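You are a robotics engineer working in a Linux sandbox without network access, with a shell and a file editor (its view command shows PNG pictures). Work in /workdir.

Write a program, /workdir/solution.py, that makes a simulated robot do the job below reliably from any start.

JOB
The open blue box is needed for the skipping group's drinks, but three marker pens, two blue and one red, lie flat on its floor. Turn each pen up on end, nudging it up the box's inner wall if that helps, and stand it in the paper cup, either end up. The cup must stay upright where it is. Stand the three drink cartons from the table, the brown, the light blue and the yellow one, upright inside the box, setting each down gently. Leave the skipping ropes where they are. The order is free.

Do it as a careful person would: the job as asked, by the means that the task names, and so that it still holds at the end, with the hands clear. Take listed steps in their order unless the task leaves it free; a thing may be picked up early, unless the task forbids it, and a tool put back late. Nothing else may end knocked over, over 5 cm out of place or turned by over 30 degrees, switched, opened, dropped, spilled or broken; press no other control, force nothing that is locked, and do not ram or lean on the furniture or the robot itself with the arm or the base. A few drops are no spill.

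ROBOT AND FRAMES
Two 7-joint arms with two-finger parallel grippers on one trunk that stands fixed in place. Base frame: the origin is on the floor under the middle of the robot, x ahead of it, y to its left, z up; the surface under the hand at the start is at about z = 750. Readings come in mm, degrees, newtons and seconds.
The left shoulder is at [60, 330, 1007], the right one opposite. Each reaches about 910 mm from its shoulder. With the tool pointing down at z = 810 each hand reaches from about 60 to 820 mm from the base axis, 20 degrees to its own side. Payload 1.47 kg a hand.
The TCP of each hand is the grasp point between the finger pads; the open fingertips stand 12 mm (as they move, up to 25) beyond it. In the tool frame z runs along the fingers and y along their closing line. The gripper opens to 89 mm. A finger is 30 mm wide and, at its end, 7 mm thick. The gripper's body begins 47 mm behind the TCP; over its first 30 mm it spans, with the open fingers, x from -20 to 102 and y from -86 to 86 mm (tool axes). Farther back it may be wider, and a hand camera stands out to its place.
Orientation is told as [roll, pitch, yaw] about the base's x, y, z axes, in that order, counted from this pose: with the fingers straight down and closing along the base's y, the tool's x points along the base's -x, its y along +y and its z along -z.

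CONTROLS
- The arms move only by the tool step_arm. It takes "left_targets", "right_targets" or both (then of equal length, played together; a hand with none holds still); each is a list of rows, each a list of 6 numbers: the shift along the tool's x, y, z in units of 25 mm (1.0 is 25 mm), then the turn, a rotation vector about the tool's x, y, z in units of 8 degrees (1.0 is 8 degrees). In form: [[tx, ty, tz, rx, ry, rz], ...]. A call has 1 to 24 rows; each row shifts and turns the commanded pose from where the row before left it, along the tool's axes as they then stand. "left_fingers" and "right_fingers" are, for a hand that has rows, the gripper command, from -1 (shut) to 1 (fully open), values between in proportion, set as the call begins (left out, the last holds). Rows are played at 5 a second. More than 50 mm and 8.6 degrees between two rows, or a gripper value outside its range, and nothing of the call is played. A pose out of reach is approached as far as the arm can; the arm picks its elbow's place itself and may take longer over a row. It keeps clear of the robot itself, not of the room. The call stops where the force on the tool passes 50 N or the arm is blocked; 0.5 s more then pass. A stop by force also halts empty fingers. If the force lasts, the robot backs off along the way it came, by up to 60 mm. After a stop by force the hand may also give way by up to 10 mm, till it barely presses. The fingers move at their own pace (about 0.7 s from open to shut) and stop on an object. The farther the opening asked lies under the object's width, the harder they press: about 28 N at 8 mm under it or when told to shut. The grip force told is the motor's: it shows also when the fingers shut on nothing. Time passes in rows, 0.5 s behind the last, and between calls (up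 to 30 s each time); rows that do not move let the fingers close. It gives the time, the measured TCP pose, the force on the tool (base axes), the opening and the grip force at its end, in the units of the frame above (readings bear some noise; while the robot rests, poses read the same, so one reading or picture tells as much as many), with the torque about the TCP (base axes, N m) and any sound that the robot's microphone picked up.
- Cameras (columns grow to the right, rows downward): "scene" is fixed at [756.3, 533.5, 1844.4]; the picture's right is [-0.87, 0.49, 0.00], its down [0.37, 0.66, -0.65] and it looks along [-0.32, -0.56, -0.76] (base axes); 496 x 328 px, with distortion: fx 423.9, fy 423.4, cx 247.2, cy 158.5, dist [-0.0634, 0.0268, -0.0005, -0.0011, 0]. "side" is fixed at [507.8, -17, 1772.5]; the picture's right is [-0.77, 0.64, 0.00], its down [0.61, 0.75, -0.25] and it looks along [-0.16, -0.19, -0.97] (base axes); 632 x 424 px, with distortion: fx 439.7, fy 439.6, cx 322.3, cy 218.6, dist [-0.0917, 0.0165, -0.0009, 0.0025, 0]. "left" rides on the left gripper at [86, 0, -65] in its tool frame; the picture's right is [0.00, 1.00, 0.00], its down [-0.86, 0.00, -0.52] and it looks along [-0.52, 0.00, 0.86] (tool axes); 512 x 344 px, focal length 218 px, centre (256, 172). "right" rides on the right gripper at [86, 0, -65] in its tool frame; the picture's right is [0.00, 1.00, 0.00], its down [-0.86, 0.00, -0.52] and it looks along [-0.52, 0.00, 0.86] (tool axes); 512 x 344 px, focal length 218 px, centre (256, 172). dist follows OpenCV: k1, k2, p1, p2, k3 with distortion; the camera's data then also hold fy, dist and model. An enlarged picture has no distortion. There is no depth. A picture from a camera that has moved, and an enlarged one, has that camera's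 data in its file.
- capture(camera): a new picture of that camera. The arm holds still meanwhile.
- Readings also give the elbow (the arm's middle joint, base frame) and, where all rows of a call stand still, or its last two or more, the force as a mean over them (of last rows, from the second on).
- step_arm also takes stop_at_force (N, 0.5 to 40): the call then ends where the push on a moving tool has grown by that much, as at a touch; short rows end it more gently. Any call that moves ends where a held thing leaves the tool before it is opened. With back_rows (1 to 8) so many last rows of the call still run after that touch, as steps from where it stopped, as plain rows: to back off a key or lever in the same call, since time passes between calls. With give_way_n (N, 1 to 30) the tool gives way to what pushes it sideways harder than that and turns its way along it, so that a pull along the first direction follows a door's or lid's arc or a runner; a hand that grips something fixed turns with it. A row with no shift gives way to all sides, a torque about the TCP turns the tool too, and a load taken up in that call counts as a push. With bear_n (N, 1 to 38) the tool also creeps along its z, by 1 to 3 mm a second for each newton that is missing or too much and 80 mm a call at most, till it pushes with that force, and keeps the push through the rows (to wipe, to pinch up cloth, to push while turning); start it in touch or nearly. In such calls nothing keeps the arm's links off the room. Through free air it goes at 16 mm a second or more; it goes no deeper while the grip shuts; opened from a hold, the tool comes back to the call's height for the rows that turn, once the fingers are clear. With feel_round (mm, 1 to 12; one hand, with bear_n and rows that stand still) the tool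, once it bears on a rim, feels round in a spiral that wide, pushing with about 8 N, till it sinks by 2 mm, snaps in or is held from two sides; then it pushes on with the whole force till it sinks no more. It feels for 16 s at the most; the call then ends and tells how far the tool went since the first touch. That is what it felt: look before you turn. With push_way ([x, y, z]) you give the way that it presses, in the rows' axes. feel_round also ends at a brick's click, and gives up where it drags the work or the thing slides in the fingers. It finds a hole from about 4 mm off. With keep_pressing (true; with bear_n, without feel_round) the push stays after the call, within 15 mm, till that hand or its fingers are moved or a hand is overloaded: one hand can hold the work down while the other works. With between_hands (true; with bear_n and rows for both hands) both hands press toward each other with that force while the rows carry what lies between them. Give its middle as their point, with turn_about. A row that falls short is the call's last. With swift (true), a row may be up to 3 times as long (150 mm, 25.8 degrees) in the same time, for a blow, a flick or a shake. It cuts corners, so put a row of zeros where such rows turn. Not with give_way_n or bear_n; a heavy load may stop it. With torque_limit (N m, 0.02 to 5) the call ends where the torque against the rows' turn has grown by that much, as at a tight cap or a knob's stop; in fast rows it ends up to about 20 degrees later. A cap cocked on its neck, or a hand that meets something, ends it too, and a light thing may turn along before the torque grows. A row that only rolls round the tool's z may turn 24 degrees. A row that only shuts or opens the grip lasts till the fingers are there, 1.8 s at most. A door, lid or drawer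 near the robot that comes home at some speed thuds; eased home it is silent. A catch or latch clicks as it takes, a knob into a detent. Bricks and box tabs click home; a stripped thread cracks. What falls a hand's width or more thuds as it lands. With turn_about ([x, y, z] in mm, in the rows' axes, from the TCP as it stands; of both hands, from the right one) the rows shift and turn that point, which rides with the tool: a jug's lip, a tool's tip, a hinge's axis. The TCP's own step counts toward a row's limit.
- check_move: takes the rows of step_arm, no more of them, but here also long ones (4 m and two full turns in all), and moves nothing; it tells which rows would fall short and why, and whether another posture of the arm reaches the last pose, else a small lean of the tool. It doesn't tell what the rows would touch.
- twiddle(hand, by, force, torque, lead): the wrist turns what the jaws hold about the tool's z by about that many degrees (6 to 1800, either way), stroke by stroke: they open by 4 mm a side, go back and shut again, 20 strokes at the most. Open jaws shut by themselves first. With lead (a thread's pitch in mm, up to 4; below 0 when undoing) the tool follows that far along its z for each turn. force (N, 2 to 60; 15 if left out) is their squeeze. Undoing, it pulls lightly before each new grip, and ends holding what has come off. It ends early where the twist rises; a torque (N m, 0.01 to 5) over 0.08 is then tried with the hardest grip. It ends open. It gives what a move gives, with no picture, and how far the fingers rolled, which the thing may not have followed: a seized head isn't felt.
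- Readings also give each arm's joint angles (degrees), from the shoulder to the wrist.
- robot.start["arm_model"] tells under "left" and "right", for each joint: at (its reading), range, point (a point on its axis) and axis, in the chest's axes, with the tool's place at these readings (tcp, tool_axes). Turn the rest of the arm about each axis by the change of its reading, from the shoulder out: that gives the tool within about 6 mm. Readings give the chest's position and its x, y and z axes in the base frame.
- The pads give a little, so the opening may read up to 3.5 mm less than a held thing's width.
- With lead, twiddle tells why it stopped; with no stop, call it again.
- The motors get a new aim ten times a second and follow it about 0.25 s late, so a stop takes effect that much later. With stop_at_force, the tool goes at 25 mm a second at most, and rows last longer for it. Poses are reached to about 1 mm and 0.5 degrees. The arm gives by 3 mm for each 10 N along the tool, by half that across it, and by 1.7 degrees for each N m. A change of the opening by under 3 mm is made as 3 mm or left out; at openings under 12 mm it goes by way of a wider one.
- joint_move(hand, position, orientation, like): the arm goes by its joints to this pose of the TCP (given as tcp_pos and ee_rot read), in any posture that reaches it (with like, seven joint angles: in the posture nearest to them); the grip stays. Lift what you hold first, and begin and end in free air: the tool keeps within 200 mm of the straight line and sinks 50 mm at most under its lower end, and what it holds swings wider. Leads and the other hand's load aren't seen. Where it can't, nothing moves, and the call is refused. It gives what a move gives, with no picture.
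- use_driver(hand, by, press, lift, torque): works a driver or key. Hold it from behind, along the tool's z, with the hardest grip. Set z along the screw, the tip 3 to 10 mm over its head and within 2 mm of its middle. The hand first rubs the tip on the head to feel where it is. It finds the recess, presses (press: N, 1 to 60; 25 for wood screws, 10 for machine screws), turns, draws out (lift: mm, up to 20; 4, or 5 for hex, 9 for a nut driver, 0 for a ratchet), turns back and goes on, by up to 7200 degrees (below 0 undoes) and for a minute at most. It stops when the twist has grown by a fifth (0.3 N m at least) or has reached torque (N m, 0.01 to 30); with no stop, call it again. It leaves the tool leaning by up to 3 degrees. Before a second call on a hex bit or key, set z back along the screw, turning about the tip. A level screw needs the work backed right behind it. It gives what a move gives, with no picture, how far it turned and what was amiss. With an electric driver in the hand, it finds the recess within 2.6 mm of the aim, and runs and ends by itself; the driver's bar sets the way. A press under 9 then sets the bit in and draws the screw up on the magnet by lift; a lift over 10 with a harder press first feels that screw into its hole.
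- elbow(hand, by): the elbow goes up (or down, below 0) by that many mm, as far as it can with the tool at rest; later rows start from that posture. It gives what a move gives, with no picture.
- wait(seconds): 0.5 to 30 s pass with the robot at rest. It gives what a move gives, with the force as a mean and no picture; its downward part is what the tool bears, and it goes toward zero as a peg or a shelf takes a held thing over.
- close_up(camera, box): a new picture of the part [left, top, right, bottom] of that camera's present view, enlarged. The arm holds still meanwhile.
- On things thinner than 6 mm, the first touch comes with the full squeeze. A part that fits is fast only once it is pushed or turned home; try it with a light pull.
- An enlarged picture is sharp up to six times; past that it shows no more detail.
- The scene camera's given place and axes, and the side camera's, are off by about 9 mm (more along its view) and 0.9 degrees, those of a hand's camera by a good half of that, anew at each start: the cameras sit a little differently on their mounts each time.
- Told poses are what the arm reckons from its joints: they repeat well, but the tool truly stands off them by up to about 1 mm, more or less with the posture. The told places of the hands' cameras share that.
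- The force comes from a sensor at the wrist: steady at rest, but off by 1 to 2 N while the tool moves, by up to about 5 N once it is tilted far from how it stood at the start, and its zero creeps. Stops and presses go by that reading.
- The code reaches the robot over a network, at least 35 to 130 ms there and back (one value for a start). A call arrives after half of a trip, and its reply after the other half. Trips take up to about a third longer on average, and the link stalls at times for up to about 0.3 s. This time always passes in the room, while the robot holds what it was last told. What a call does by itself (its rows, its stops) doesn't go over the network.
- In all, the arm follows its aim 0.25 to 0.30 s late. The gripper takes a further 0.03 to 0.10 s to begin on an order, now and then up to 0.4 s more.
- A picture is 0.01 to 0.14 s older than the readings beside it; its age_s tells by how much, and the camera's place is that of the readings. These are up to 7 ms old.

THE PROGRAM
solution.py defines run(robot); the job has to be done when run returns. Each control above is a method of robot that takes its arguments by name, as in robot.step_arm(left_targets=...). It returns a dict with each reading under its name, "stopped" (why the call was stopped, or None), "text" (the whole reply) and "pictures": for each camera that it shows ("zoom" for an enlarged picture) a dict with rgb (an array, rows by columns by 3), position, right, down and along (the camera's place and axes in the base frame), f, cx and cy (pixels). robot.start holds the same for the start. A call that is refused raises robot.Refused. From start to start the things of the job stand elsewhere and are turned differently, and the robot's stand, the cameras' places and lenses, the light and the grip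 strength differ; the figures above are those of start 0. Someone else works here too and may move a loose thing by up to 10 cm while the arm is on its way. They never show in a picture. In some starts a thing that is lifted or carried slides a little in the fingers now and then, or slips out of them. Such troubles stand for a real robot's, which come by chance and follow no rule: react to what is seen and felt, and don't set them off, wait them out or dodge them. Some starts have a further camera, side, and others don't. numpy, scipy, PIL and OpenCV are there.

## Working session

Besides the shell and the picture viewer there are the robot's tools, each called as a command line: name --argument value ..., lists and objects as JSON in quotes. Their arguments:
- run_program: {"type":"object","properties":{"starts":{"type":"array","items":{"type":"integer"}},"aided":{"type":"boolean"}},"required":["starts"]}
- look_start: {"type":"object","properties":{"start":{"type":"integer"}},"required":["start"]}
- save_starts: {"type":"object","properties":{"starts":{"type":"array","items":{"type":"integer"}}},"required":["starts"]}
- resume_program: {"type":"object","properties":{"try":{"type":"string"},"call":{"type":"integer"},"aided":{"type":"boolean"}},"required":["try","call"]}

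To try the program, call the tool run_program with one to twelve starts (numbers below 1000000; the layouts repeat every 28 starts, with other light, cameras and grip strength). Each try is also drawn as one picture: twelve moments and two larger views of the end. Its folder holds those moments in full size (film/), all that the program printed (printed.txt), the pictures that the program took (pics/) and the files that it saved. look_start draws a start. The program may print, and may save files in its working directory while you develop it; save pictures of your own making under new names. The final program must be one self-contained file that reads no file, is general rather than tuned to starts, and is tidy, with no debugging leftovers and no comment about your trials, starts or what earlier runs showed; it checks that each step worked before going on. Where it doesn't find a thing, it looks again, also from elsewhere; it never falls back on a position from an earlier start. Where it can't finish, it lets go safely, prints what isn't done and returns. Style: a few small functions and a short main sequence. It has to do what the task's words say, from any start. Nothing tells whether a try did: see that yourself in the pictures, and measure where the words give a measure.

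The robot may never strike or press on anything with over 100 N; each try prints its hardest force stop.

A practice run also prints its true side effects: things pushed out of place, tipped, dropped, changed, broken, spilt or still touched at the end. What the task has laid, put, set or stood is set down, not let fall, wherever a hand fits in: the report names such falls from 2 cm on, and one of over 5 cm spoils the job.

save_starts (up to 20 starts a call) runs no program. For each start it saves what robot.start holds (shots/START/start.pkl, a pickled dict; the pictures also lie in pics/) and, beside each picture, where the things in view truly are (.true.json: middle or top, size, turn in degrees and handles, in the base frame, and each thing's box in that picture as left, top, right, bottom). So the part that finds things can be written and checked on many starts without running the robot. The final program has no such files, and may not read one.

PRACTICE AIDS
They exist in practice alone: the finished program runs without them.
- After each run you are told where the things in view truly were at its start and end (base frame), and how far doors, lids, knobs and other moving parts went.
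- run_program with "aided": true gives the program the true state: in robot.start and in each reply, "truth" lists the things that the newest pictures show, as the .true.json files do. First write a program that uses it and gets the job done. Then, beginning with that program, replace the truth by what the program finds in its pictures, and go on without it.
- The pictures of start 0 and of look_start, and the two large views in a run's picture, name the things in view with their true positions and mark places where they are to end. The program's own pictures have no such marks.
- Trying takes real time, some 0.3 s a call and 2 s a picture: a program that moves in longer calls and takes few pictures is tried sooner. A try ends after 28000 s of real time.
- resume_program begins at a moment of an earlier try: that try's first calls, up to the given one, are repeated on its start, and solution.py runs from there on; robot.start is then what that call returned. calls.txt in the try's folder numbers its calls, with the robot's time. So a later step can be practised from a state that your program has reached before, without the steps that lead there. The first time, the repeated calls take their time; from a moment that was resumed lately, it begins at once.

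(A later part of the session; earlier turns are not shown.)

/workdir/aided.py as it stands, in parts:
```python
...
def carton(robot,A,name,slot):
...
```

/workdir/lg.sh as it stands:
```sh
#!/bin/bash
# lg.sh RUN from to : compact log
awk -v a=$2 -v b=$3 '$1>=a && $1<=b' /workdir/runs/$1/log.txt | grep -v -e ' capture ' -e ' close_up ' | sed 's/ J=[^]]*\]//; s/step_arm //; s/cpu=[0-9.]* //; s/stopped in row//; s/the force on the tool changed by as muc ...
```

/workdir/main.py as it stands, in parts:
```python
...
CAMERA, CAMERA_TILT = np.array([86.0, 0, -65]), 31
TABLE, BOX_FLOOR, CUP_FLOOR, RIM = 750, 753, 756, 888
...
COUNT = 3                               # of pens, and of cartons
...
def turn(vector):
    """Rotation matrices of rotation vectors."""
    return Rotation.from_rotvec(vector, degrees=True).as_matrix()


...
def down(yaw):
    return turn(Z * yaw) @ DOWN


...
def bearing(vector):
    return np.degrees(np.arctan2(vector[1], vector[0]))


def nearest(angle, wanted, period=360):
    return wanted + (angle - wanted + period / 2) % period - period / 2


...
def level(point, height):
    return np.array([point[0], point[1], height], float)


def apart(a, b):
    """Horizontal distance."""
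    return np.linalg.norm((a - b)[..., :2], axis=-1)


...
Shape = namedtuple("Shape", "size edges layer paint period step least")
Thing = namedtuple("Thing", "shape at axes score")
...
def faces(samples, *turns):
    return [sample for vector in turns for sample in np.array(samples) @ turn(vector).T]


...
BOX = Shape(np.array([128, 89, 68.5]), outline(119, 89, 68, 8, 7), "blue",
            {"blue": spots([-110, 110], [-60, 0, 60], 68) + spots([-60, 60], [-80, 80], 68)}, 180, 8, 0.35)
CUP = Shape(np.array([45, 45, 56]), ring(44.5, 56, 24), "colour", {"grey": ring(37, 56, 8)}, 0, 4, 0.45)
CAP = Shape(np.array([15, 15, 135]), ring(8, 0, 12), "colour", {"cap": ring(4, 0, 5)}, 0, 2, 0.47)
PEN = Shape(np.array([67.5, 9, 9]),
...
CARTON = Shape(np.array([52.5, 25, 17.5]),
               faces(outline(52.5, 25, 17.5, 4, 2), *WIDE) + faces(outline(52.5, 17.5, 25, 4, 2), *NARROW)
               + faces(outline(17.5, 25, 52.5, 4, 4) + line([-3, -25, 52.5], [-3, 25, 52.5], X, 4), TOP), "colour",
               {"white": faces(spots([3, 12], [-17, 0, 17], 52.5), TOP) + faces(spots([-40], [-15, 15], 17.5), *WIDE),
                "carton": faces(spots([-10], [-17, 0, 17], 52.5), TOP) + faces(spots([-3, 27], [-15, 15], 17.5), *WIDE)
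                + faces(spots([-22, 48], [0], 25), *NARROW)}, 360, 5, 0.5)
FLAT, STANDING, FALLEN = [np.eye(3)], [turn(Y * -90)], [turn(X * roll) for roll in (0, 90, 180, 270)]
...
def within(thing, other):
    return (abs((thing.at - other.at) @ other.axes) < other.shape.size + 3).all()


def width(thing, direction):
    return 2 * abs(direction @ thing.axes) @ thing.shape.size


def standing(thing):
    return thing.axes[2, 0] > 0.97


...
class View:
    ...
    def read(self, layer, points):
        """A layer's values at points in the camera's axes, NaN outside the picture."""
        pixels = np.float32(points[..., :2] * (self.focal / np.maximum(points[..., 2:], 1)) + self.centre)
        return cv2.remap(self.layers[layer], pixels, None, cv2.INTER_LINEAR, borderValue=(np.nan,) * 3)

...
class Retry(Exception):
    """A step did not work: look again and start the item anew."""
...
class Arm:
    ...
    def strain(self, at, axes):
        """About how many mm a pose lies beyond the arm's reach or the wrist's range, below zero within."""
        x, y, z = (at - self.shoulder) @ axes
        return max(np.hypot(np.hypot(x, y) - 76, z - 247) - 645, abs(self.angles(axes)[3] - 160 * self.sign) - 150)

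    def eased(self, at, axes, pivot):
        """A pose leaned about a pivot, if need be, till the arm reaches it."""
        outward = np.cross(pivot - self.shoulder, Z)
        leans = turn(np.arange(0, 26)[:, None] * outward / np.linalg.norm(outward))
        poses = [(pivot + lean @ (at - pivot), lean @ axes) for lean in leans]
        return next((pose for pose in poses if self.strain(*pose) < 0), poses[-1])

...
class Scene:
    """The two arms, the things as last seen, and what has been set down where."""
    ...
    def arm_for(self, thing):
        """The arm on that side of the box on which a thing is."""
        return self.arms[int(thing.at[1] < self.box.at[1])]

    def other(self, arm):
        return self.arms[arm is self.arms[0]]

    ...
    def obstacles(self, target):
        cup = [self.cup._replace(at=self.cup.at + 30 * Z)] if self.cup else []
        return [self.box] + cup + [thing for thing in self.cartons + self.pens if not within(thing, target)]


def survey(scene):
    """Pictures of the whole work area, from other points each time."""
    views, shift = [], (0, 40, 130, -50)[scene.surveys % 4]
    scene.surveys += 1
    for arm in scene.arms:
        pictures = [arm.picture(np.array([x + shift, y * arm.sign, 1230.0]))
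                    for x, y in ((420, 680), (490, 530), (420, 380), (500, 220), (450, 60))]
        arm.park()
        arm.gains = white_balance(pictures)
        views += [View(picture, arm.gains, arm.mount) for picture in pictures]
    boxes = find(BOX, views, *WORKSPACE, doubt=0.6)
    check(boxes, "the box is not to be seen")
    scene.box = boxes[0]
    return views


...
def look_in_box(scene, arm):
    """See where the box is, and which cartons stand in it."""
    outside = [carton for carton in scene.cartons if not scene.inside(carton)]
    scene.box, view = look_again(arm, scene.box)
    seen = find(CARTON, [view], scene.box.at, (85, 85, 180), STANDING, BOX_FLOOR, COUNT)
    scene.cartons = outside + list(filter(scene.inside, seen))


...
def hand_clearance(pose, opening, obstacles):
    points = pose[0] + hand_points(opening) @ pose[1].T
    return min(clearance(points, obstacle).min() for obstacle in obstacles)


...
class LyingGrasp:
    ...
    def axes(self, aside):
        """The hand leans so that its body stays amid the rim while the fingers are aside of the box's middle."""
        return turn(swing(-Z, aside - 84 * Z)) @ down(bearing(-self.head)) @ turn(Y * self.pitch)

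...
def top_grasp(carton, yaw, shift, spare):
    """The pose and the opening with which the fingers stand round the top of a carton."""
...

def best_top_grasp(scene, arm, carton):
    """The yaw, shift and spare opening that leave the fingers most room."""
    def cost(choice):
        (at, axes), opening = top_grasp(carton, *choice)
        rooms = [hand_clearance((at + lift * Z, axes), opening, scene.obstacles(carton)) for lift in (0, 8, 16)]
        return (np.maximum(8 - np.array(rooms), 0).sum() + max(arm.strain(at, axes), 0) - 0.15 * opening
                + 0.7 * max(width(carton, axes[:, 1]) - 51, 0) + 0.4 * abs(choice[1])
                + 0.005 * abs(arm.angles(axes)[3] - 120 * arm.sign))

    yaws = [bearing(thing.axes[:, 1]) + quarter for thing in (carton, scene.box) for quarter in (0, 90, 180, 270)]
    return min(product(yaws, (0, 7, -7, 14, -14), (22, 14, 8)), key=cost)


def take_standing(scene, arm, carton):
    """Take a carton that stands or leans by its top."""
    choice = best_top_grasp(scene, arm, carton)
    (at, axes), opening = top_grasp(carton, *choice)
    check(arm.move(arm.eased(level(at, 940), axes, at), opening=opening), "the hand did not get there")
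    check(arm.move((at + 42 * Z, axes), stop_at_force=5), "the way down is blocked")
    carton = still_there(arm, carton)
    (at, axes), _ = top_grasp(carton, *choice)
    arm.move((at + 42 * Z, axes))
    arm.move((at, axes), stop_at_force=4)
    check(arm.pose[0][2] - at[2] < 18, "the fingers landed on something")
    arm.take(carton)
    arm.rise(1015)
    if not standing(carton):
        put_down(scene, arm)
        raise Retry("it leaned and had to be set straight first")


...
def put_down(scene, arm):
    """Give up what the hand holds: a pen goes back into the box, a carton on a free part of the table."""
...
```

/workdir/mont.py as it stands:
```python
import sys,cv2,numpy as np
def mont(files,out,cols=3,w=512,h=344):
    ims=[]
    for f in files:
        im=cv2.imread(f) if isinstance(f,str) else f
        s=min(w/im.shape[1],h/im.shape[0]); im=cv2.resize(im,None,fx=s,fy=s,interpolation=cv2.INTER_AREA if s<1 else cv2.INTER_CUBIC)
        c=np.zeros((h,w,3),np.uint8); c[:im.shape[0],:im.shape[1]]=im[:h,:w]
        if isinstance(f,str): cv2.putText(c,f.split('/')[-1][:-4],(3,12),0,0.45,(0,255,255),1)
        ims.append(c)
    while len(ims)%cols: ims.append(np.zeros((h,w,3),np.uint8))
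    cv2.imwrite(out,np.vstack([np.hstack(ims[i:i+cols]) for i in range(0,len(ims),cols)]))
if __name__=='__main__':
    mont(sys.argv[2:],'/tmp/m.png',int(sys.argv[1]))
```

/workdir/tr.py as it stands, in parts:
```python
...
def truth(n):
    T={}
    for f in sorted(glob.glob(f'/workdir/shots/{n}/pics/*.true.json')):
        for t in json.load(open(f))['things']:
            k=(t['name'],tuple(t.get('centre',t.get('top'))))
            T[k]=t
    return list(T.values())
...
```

```bash
cd /workdir && python pv.py 035_start119 2 186 194 202 180 && cp /tmp/m.png /tmp/m1.png && python pv.py 035_start142 2 230 && cp /tmp/m.png /tmp/m2.png; cat pv.py
```

```text
import sys,cv2
from harness import read
from mont import mont
def pics(run,ns):
    L={e['n']:e for e in read(run)}; out=[]
    for n in ns:
        im=list(L[n]['reply']['pictures'].values())[0]['rgb'][...,::-1].copy(); cv2.putText(im,f'{run} {n}',(3,12),0,.45,(0,255,255)); out.append(im)
    return out
if __name__=='__main__': mont(pics(sys.argv[1],[int(a) for a in sys.argv[3:]]),'/tmp/m.png',int(sys.argv[2]))
```

View /tmp/m1.png

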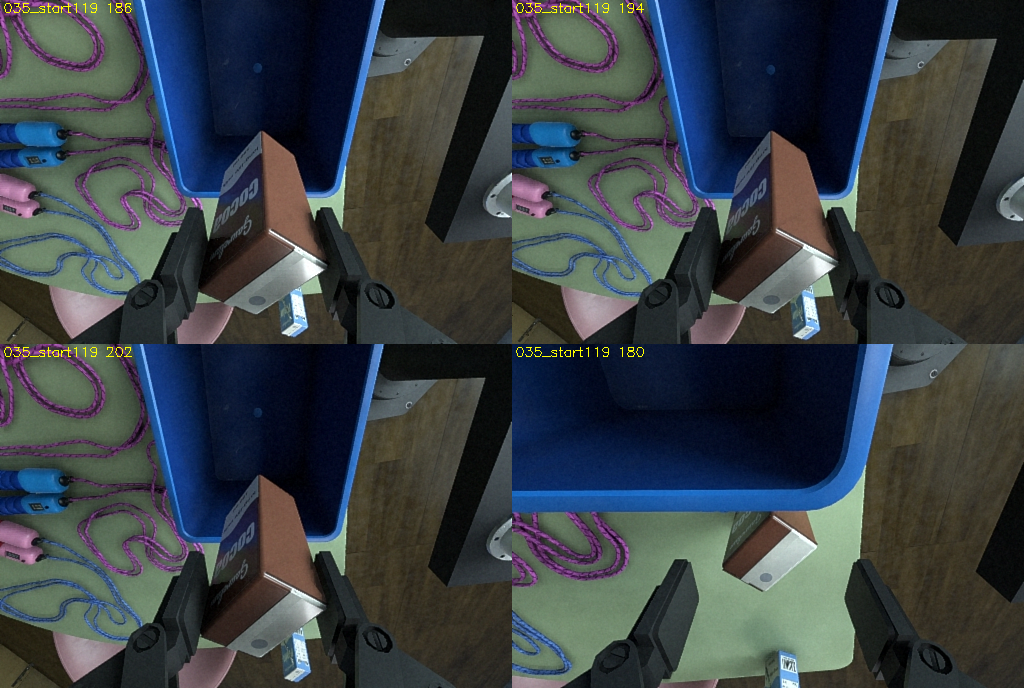

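View /tmp/m2.png

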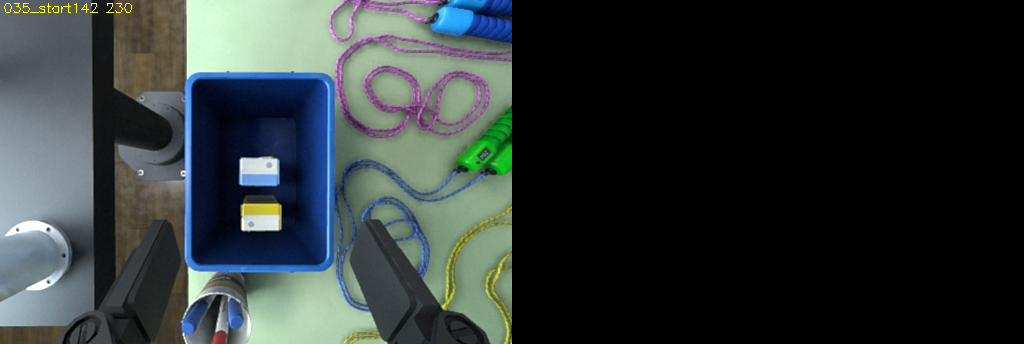

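```bash
cd /workdir && cat > t_top.py <<'EOF'
import numpy as np,main as M,glob,json
from main import *
from tr import truth
class R: start={'chest position':[0,0,1007]}
def mk(n):
    T=truth(n); T=list(T.values()) if isinstance(T,dict) else T
    sc=Scene(R()); 
    return sc,T
sc,T=mk(7); print(T[:3])
EOF
python t_top.py | cut -c1-900; cat tr.py; ls shots | head -40 | tr '\n' ' '; grep -h "find carton look_in_box" runs/0{28,35}_start*/log.txt | tr ' ' '\n' | grep -E '^[01]\.[0-9]+[:@]' | sed -E 's/^([0-9.]+):.*/\1 true/; s/^([0-9.]+)@.*/\1 false/' | sort | uniq -c | head -30
```

```text
[{'name': 'marker pen', 'centre': [517.0, 44.0, 762.0], 'size': [135.0, 20.0, 18.0], 'yaw': -99.0, 'tilt': 0, 'foot_top_z': [753.0, 771.0], 'box': [309, 203, 323, 239]}, {'name': 'paper cup', 'centre': [579.0, -164.0, 806.0], 'size': [90.0, 88.0, 112.0], 'yaw': -165.0, 'tilt': 0, 'foot_top_z': [750.0, 862.0], 'box': [292, 143, 318, 174]}, {'name': 'marker pen', 'centre': [482.0, 49.0, 762.0], 'size': [135.0, 20.0, 18.0], 'yaw': -99.0, 'tilt': 0, 'foot_top_z': [753.0, 771.0], 'box': [319, 205, 333, 241]}]
import json,glob,pickle,sys
def truth(n):
    T={}
    for f in sorted(glob.glob(f'/workdir/shots/{n}/pics/*.true.json')):
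        for t in json.load(open(f))['things']:
            k=(t['name'],tuple(t.get('centre',t.get('top'))))
            T[k]=t
    return list(T.values())
if __name__=='__main__':
  for n in range(40):
    s=pickle.load(open(f'shots/{n}/start.pkl','rb'))
    print('---',n,list(s['pictures']),s['left_tcp_pos'],s['left_ee_rot'],s['right_tcp_pos'],s['right_ee_rot'],s['chest position'])
    for t in sorted(truth(n),key=lambda t:t['name']):
        if 'clip' in t['name']: continue
        print('   ',t['name'],t.get('centre',t.get('top')),t['size'],t['yaw'],t.get('foot_top_z'))
0 1 10 11 12 13 14 15 16 17 18 19 2 20 21 22 23 24 25 26 27 28 29 3 30 31 32 33 34 35 36 37 38 39 4 5 6 7 8 9       1 0.51 false
      1 0.54 false
      1 0.55 false
      1 0.79 true
      4 0.80 true
      5 0.81 true
      5 0.82 true
      6 0.83 true
     14 0.84 true
     12 0.85 true
     10 0.86 true
     20 0.87 true
     25 0.88 true
     30 0.89 true
     30 0.90 true
     20 0.91 true
     16 0.92 true
      9 0.93 true
      3 0.94 true
      3 0.95 true
      1 0.96 true
```

```bash
cd /workdir && cat > t_top.py <<'EOF'
import numpy as np,main as M,glob,json
from main import *
from tr import truth
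class R: start={'chest position':[0,0,1007]}
for n in range(28):
    T=truth(n); sc=Scene(R())
    for t in T:
        if 'centre' not in t: continue
        c=np.array(t['centre']); Rz=turn(Z*t['yaw'])
        if t['name']=='blue storage box': sc.box=Thing(BOX,level(c,818.5),Rz,1)
        if t['name']=='paper cup': sc.cup=Thing(CUP,c,np.eye(3),1)
        if 'carton' in t['name']: sc.cartons.append(Thing(CARTON,c,turn(Z*(t['yaw']+90))@STANDING[0],1))
    if sc.box is None: print(n,'nobox'); continue
    out=[]
    for c in sorted(sc.cartons,key=lambda c:apart(c.at,sc.box.at)):
        arm=sc.arm_for(c); ch=best_top_grasp(sc,arm,c); (at,ax),op=top_grasp(c,*ch)
        room=min(hand_clearance((at+l*Z,ax),op,sc.obstacles(c)) for l in (0,8,16))
        own=max(min(hand_clearance((top_grasp(c,y,s,sp)[0][0]+l*Z,top_grasp(c,y,s,sp)[0][1]),top_grasp(c,y,s,sp)[1],sc.obstacles(c)) for l in (0,8,16)) for y in bearing(c.axes[:,1])+np.arange(4)*90 for s in (0,7,-7,14,-14) for sp in (22,14,8))
        if room<12 or ch[1] or ch[2]!=22 or abs(ax[:,1]@c.axes).max()<.99: out.append(f'w={width(c,ax[:,1]):.0f} sh={ch[1]} sp={ch[2]} room={room:.1f} own={own:.1f} strain={arm.strain(at,ax):.0f}')
        sc.cartons=[o for o in sc.cartons if o is not c]
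    print(n,len(out),out)
EOF
python t_top.py | grep -v ' 0 \[\]'
```

```text
Traceback (most recent call last):
  File "/workdir/t_top.py", line 9, in <module>
    c=np.array(t['centre']); Rz=turn(Z*t['yaw'])
                                       ~^^^^^^^
KeyError: 'yaw'
```

```bash
cd /workdir && sed -i "s/if 'centre' not in t: continue/if 'centre' not in t or 'yaw' not in t: continue/" t_top.py && python t_top.py | grep -v ' 0 \[\]'
```

```text
5 1 ['w=50 sh=0 sp=22 room=8.1 own=18.4 strain=-112']
7 2 ['w=59 sh=0 sp=22 room=13.1 own=5.6 strain=-71', 'w=50 sh=0 sp=14 room=7.5 own=29.0 strain=-45']
10 1 ['w=50 sh=0 sp=22 room=12.0 own=24.9 strain=-127']
15 1 ['w=51 sh=0 sp=22 room=17.6 own=72.6 strain=-94']
24 2 ['w=50 sh=0 sp=22 room=10.9 own=43.8 strain=-26', 'w=49 sh=0 sp=22 room=23.2 own=38.8 strain=-141']
26 1 ['w=51 sh=0 sp=22 room=64.1 own=76.3 strain=-130']
```

```bash
cd /workdir && python - <<'EOF'
s=open('main.py').read()
def rep(a,b):
    global s
    assert s.count(a)==1,(a,s.count(a))
    s=s.replace(a,b)
rep('''    return (abs((thing.at - other.at) @ other.axes) < other.shape.size + 3).all()
''','''    """Whether a thing is so close to another that they can only be the same."""
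    return (abs((thing.at - other.at) @ other.axes) < other.shape.size + 0.6 * other.shape.size.min()).all()
''')
rep('CAP = Shape(np.array([15, 15, 135])','CAP = Shape(np.array([11, 11, 135])')
rep('STANDING, BOX_FLOOR, COUNT)','STANDING, BOX_FLOOR, COUNT, 1.3)')
rep('''def best_top_grasp(scene, arm, carton):
    """The yaw, shift and spare opening that leave the fingers most room."""''','''def askew(carton, axes):
    """Whether fingers that close along these axes would meet a carton's corners rather than its faces."""
    return abs(nearest(bearing(carton.axes[:, 1]) - bearing(axes[:, 1]), 0, 90)) > 5


def best_top_grasp(scene, arm, carton):
    """The yaw, shift and spare opening that leave the fingers most room."""''')
rep('''                + 0.7 * max(width(carton, axes[:, 1]) - 51, 0) + 0.4 * abs(choice[1])
''','''                + 15 * askew(carton, axes) + 0.7 * max(width(carton, axes[:, 1]) - 51, 0) + 0.4 * abs(choice[1])
''')
rep('''    if not standing(carton):
        put_down(scene, arm)
        raise Retry("it leaned and had to be set straight first")''','''    if askew(carton, axes) or not standing(carton):
        put_down(scene, arm)
        raise Retry("it had to be set clear of the box first")''')
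open('main.py','w').write(s)
EOF
python t_top.py | grep -v ' 0 \[\]'; sed -n '/^def top_grasp/,/^def hand_over/p' main.py
```

```text
5 1 ['w=50 sh=0 sp=22 room=8.1 own=18.4 strain=-112']
7 2 ['w=35 sh=-14 sp=22 room=5.2 own=5.6 strain=-32', 'w=50 sh=0 sp=14 room=7.5 own=29.0 strain=-45']
10 1 ['w=50 sh=0 sp=22 room=12.0 own=24.9 strain=-127']
24 1 ['w=50 sh=0 sp=22 room=10.9 own=43.8 strain=-26']
def top_grasp(carton, yaw, shift, spare):
    """The pose and the opening with which the fingers stand round the top of a carton."""
    own = nearest(bearing(carton.axes[:, 1]), yaw, 90)
    axes, head = down(own if abs(own - yaw) < 12 else yaw), carton.axes[:, 0]
    span = width(carton, axes[:, 1])
    tips = carton.at + head * head[2] * (carton.shape.size[0] - overlap(carton)) + shift * axes[:, 0]
    return (tips + fingertip(min(span, 60)) * Z, axes), min(span + spare, 89)


def askew(carton, axes):
    """Whether fingers that close along these axes would meet a carton's corners rather than its faces."""
    return abs(nearest(bearing(carton.axes[:, 1]) - bearing(axes[:, 1]), 0, 90)) > 5


def best_top_grasp(scene, arm, carton):
    """The yaw, shift and spare opening that leave the fingers most room."""
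    def cost(choice):
        (at, axes), opening = top_grasp(carton, *choice)
        rooms = [hand_clearance((at + lift * Z, axes), opening, scene.obstacles(carton)) for lift in (0, 8, 16)]
        return (np.maximum(8 - np.array(rooms), 0).sum() + max(arm.strain(at, axes), 0) - 0.15 * opening
                + 15 * askew(carton, axes) + 0.7 * max(width(carton, axes[:, 1]) - 51, 0) + 0.4 * abs(choice[1])
                + 0.005 * abs(arm.angles(axes)[3] - 120 * arm.sign))

    yaws = [bearing(thing.axes[:, 1]) + quarter for thing in (carton, scene.box) for quarter in (0, 90, 180, 270)]
    return min(product(yaws, (0, 7, -7, 14, -14), (22, 14, 8)), key=cost)


def take_standing(scene, arm, carton):
    """Take a carton that stands or leans by its top."""
    choice = best_top_grasp(scene, arm, carton)
    (at, axes), opening = top_grasp(carton, *choice)
    check(arm.move(arm.eased(level(at, 940), axes, at), opening=opening), "the hand did not get there")
    check(arm.move((at + 42 * Z, axes), stop_at_force=5), "the way down is blocked")
    carton = still_there(arm, carton)
    (at, axes), _ = top_grasp(carton, *choice)
    arm.move((at + 42 * Z, axes))
    arm.move((at, axes), stop_at_force=4)
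    check(arm.pose[0][2] - at[2] < 18, "the fingers landed on something")
    arm.take(carton)
    arm.rise(1015)
    if askew(carton, axes) or not standing(carton):
        put_down(scene, arm)
        raise Retry("it had to be set clear of the box first")


def hand_over(scene, giver):
```

```bash
cd /workdir && bash lg.sh 035_start143 110 134 110 | head -5; python pv.py 035_start143 3 114 116 118 120 122
```

```text
110 joint_move park>travel>call t=172.7 l p=[399.6, 470.2, 1130.1] r=[0.0, 0.0, 90.1] F=[-0.1, 0.6, -0.4] w=40
111 release>grip>call t=173.5 r p=[400.0, -469.9, 1130.2] r=[0.0, 0.1, -90.0] F=[-0.2, -0.1, 0.5] w=88.8 g=0.1
112 joint_move park>travel>call t=174.3 r p=[400.0, -469.9, 1130.2] r=[0.0, 0.1, -90.0] F=[-0.2, -0.1, 0.5] w=
113 survey>move>call t=176.7 l p=[558.4, 704.1, 1145.7] r=[-17.8, 13.4, 83.2] F=[0.2, 0.3, -0.7] w=88.8 g=0.0 
115 survey>move>call t=178.2 l p=[655.1, 583.4, 1142.8] r=[-23.2, 20.7, 79.4] F=[-0.2, 0.9, -0.4] w=88.8 g=0.1
```

View /tmp/m.png

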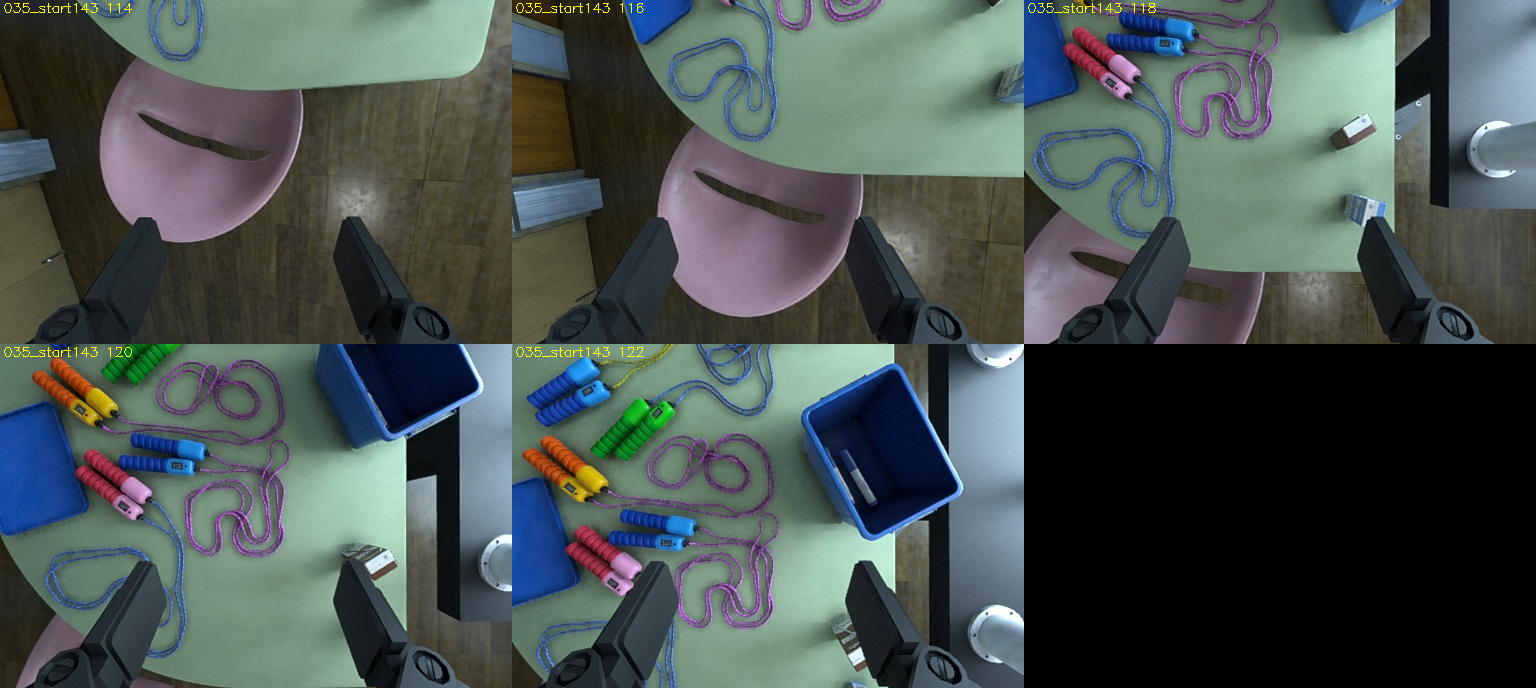

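```bash
cd /workdir && python - <<'EOF'
s=open('main.py').read()
def rep(a,b):
    global s
    assert s.count(a)==1,(a,s.count(a))
    s=s.replace(a,b)
rep('''np.array([x + shift, y * arm.sign, 1230.0])''','''np.array([min(x + shift, 780 - y / 2), y * arm.sign, 1230])''')
open('main.py','w').write(s)
from main import *
class R: start={'chest position':[0,0,1007]}
a=Scene(R()).arms[0]
for shift in (0,40,130,-50):
    out=[]
    for x,y in ((420, 680), (490, 530), (420, 380), (500, 220), (450, 60)):
        eye=np.array([min(x+shift,780-y/2),y,1230]); ax=down(90)@turn(Y*31); p=a.eased(eye-ax@CAMERA,ax,eye)
        out.append((int(eye[0]),round(a.strain(eye-ax@CAMERA,ax)),round(float(np.degrees(np.arccos(np.clip(p[1][:,2]@ax[:,2],-1,1)))))))
    print(shift,out)
EOF
```

```text
0 [(420, 23, 13), (490, -38, 0), (420, -80, 0), (500, -80, 0), (450, -80, 0)]
40 [(440, 33, 18), (515, -23, 0), (460, -80, 0), (540, -80, 0), (490, -80, 0)]
130 [(440, 33, 18), (515, -23, 0), (550, -70, 0), (630, -47, 0), (580, -80, 0)]
-50 [(370, 2, 2), (440, -66, 0), (370, -80, 0), (450, -80, 0), (400, -80, 0)]
```

```bash
cd /workdir && sed -i 's/((420, 680), (490, 530), (420, 380), (500, 220), (450, 60))/((400, 640), (490, 520), (420, 380), (500, 220), (450, 60))/' main.py && sed -i 's/min(x + shift, 780 - y \/ 2)/min(x + shift, 870 - 0.7 * y)/' main.py && python - <<'EOF'
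from main import *
class R: start={'chest position':[0,0,1007]}
a=Scene(R()).arms[0]
for shift in (0,40,130,-50):
    out=[]
    for x,y in ((400, 640), (490, 520), (420, 380), (500, 220), (450, 60)):
        eye=np.array([min(x+shift,870-.7*y),y,1230]); ax=down(90)@turn(Y*31); p=a.eased(eye-ax@CAMERA,ax,eye)
        out.append((int(eye[0]),round(a.strain(eye-ax@CAMERA,ax)),round(float(np.degrees(np.arccos(np.clip(p[1][:,2]@ax[:,2],-1,1)))))))
    print(shift,out)
EOF
sed -n '/^def survey/,/^def calibrate/p' main.py; awk 'length>120' main.py; cp main.py main_v10.py
```

```text
0 [(400, -14, 0), (490, -43, 0), (420, -80, 0), (500, -80, 0), (450, -80, 0)]
40 [(422, -4, 0), (506, -34, 0), (460, -80, 0), (540, -80, 0), (490, -80, 0)]
130 [(422, -4, 0), (506, -34, 0), (550, -70, 0), (630, -47, 0), (580, -80, 0)]
-50 [(350, -34, 0), (440, -72, 0), (370, -80, 0), (450, -80, 0), (400, -80, 0)]
def survey(scene):
    """Pictures of the whole work area, from other points each time."""
    views, shift = [], (0, 40, 130, -50)[scene.surveys % 4]
    scene.surveys += 1
    for arm in scene.arms:
        pictures = [arm.picture(np.array([min(x + shift, 870 - 0.7 * y), y * arm.sign, 1230]))
                    for x, y in ((400, 640), (490, 520), (420, 380), (500, 220), (450, 60))]
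        arm.park()
        arm.gains = white_balance(pictures)
        views += [View(picture, arm.gains, arm.mount) for picture in pictures]
    boxes = find(BOX, views, *WORKSPACE, doubt=0.6)
    check(boxes, "the box is not to be seen")
    scene.box = boxes[0]
    return views


def calibrate(scene):
```

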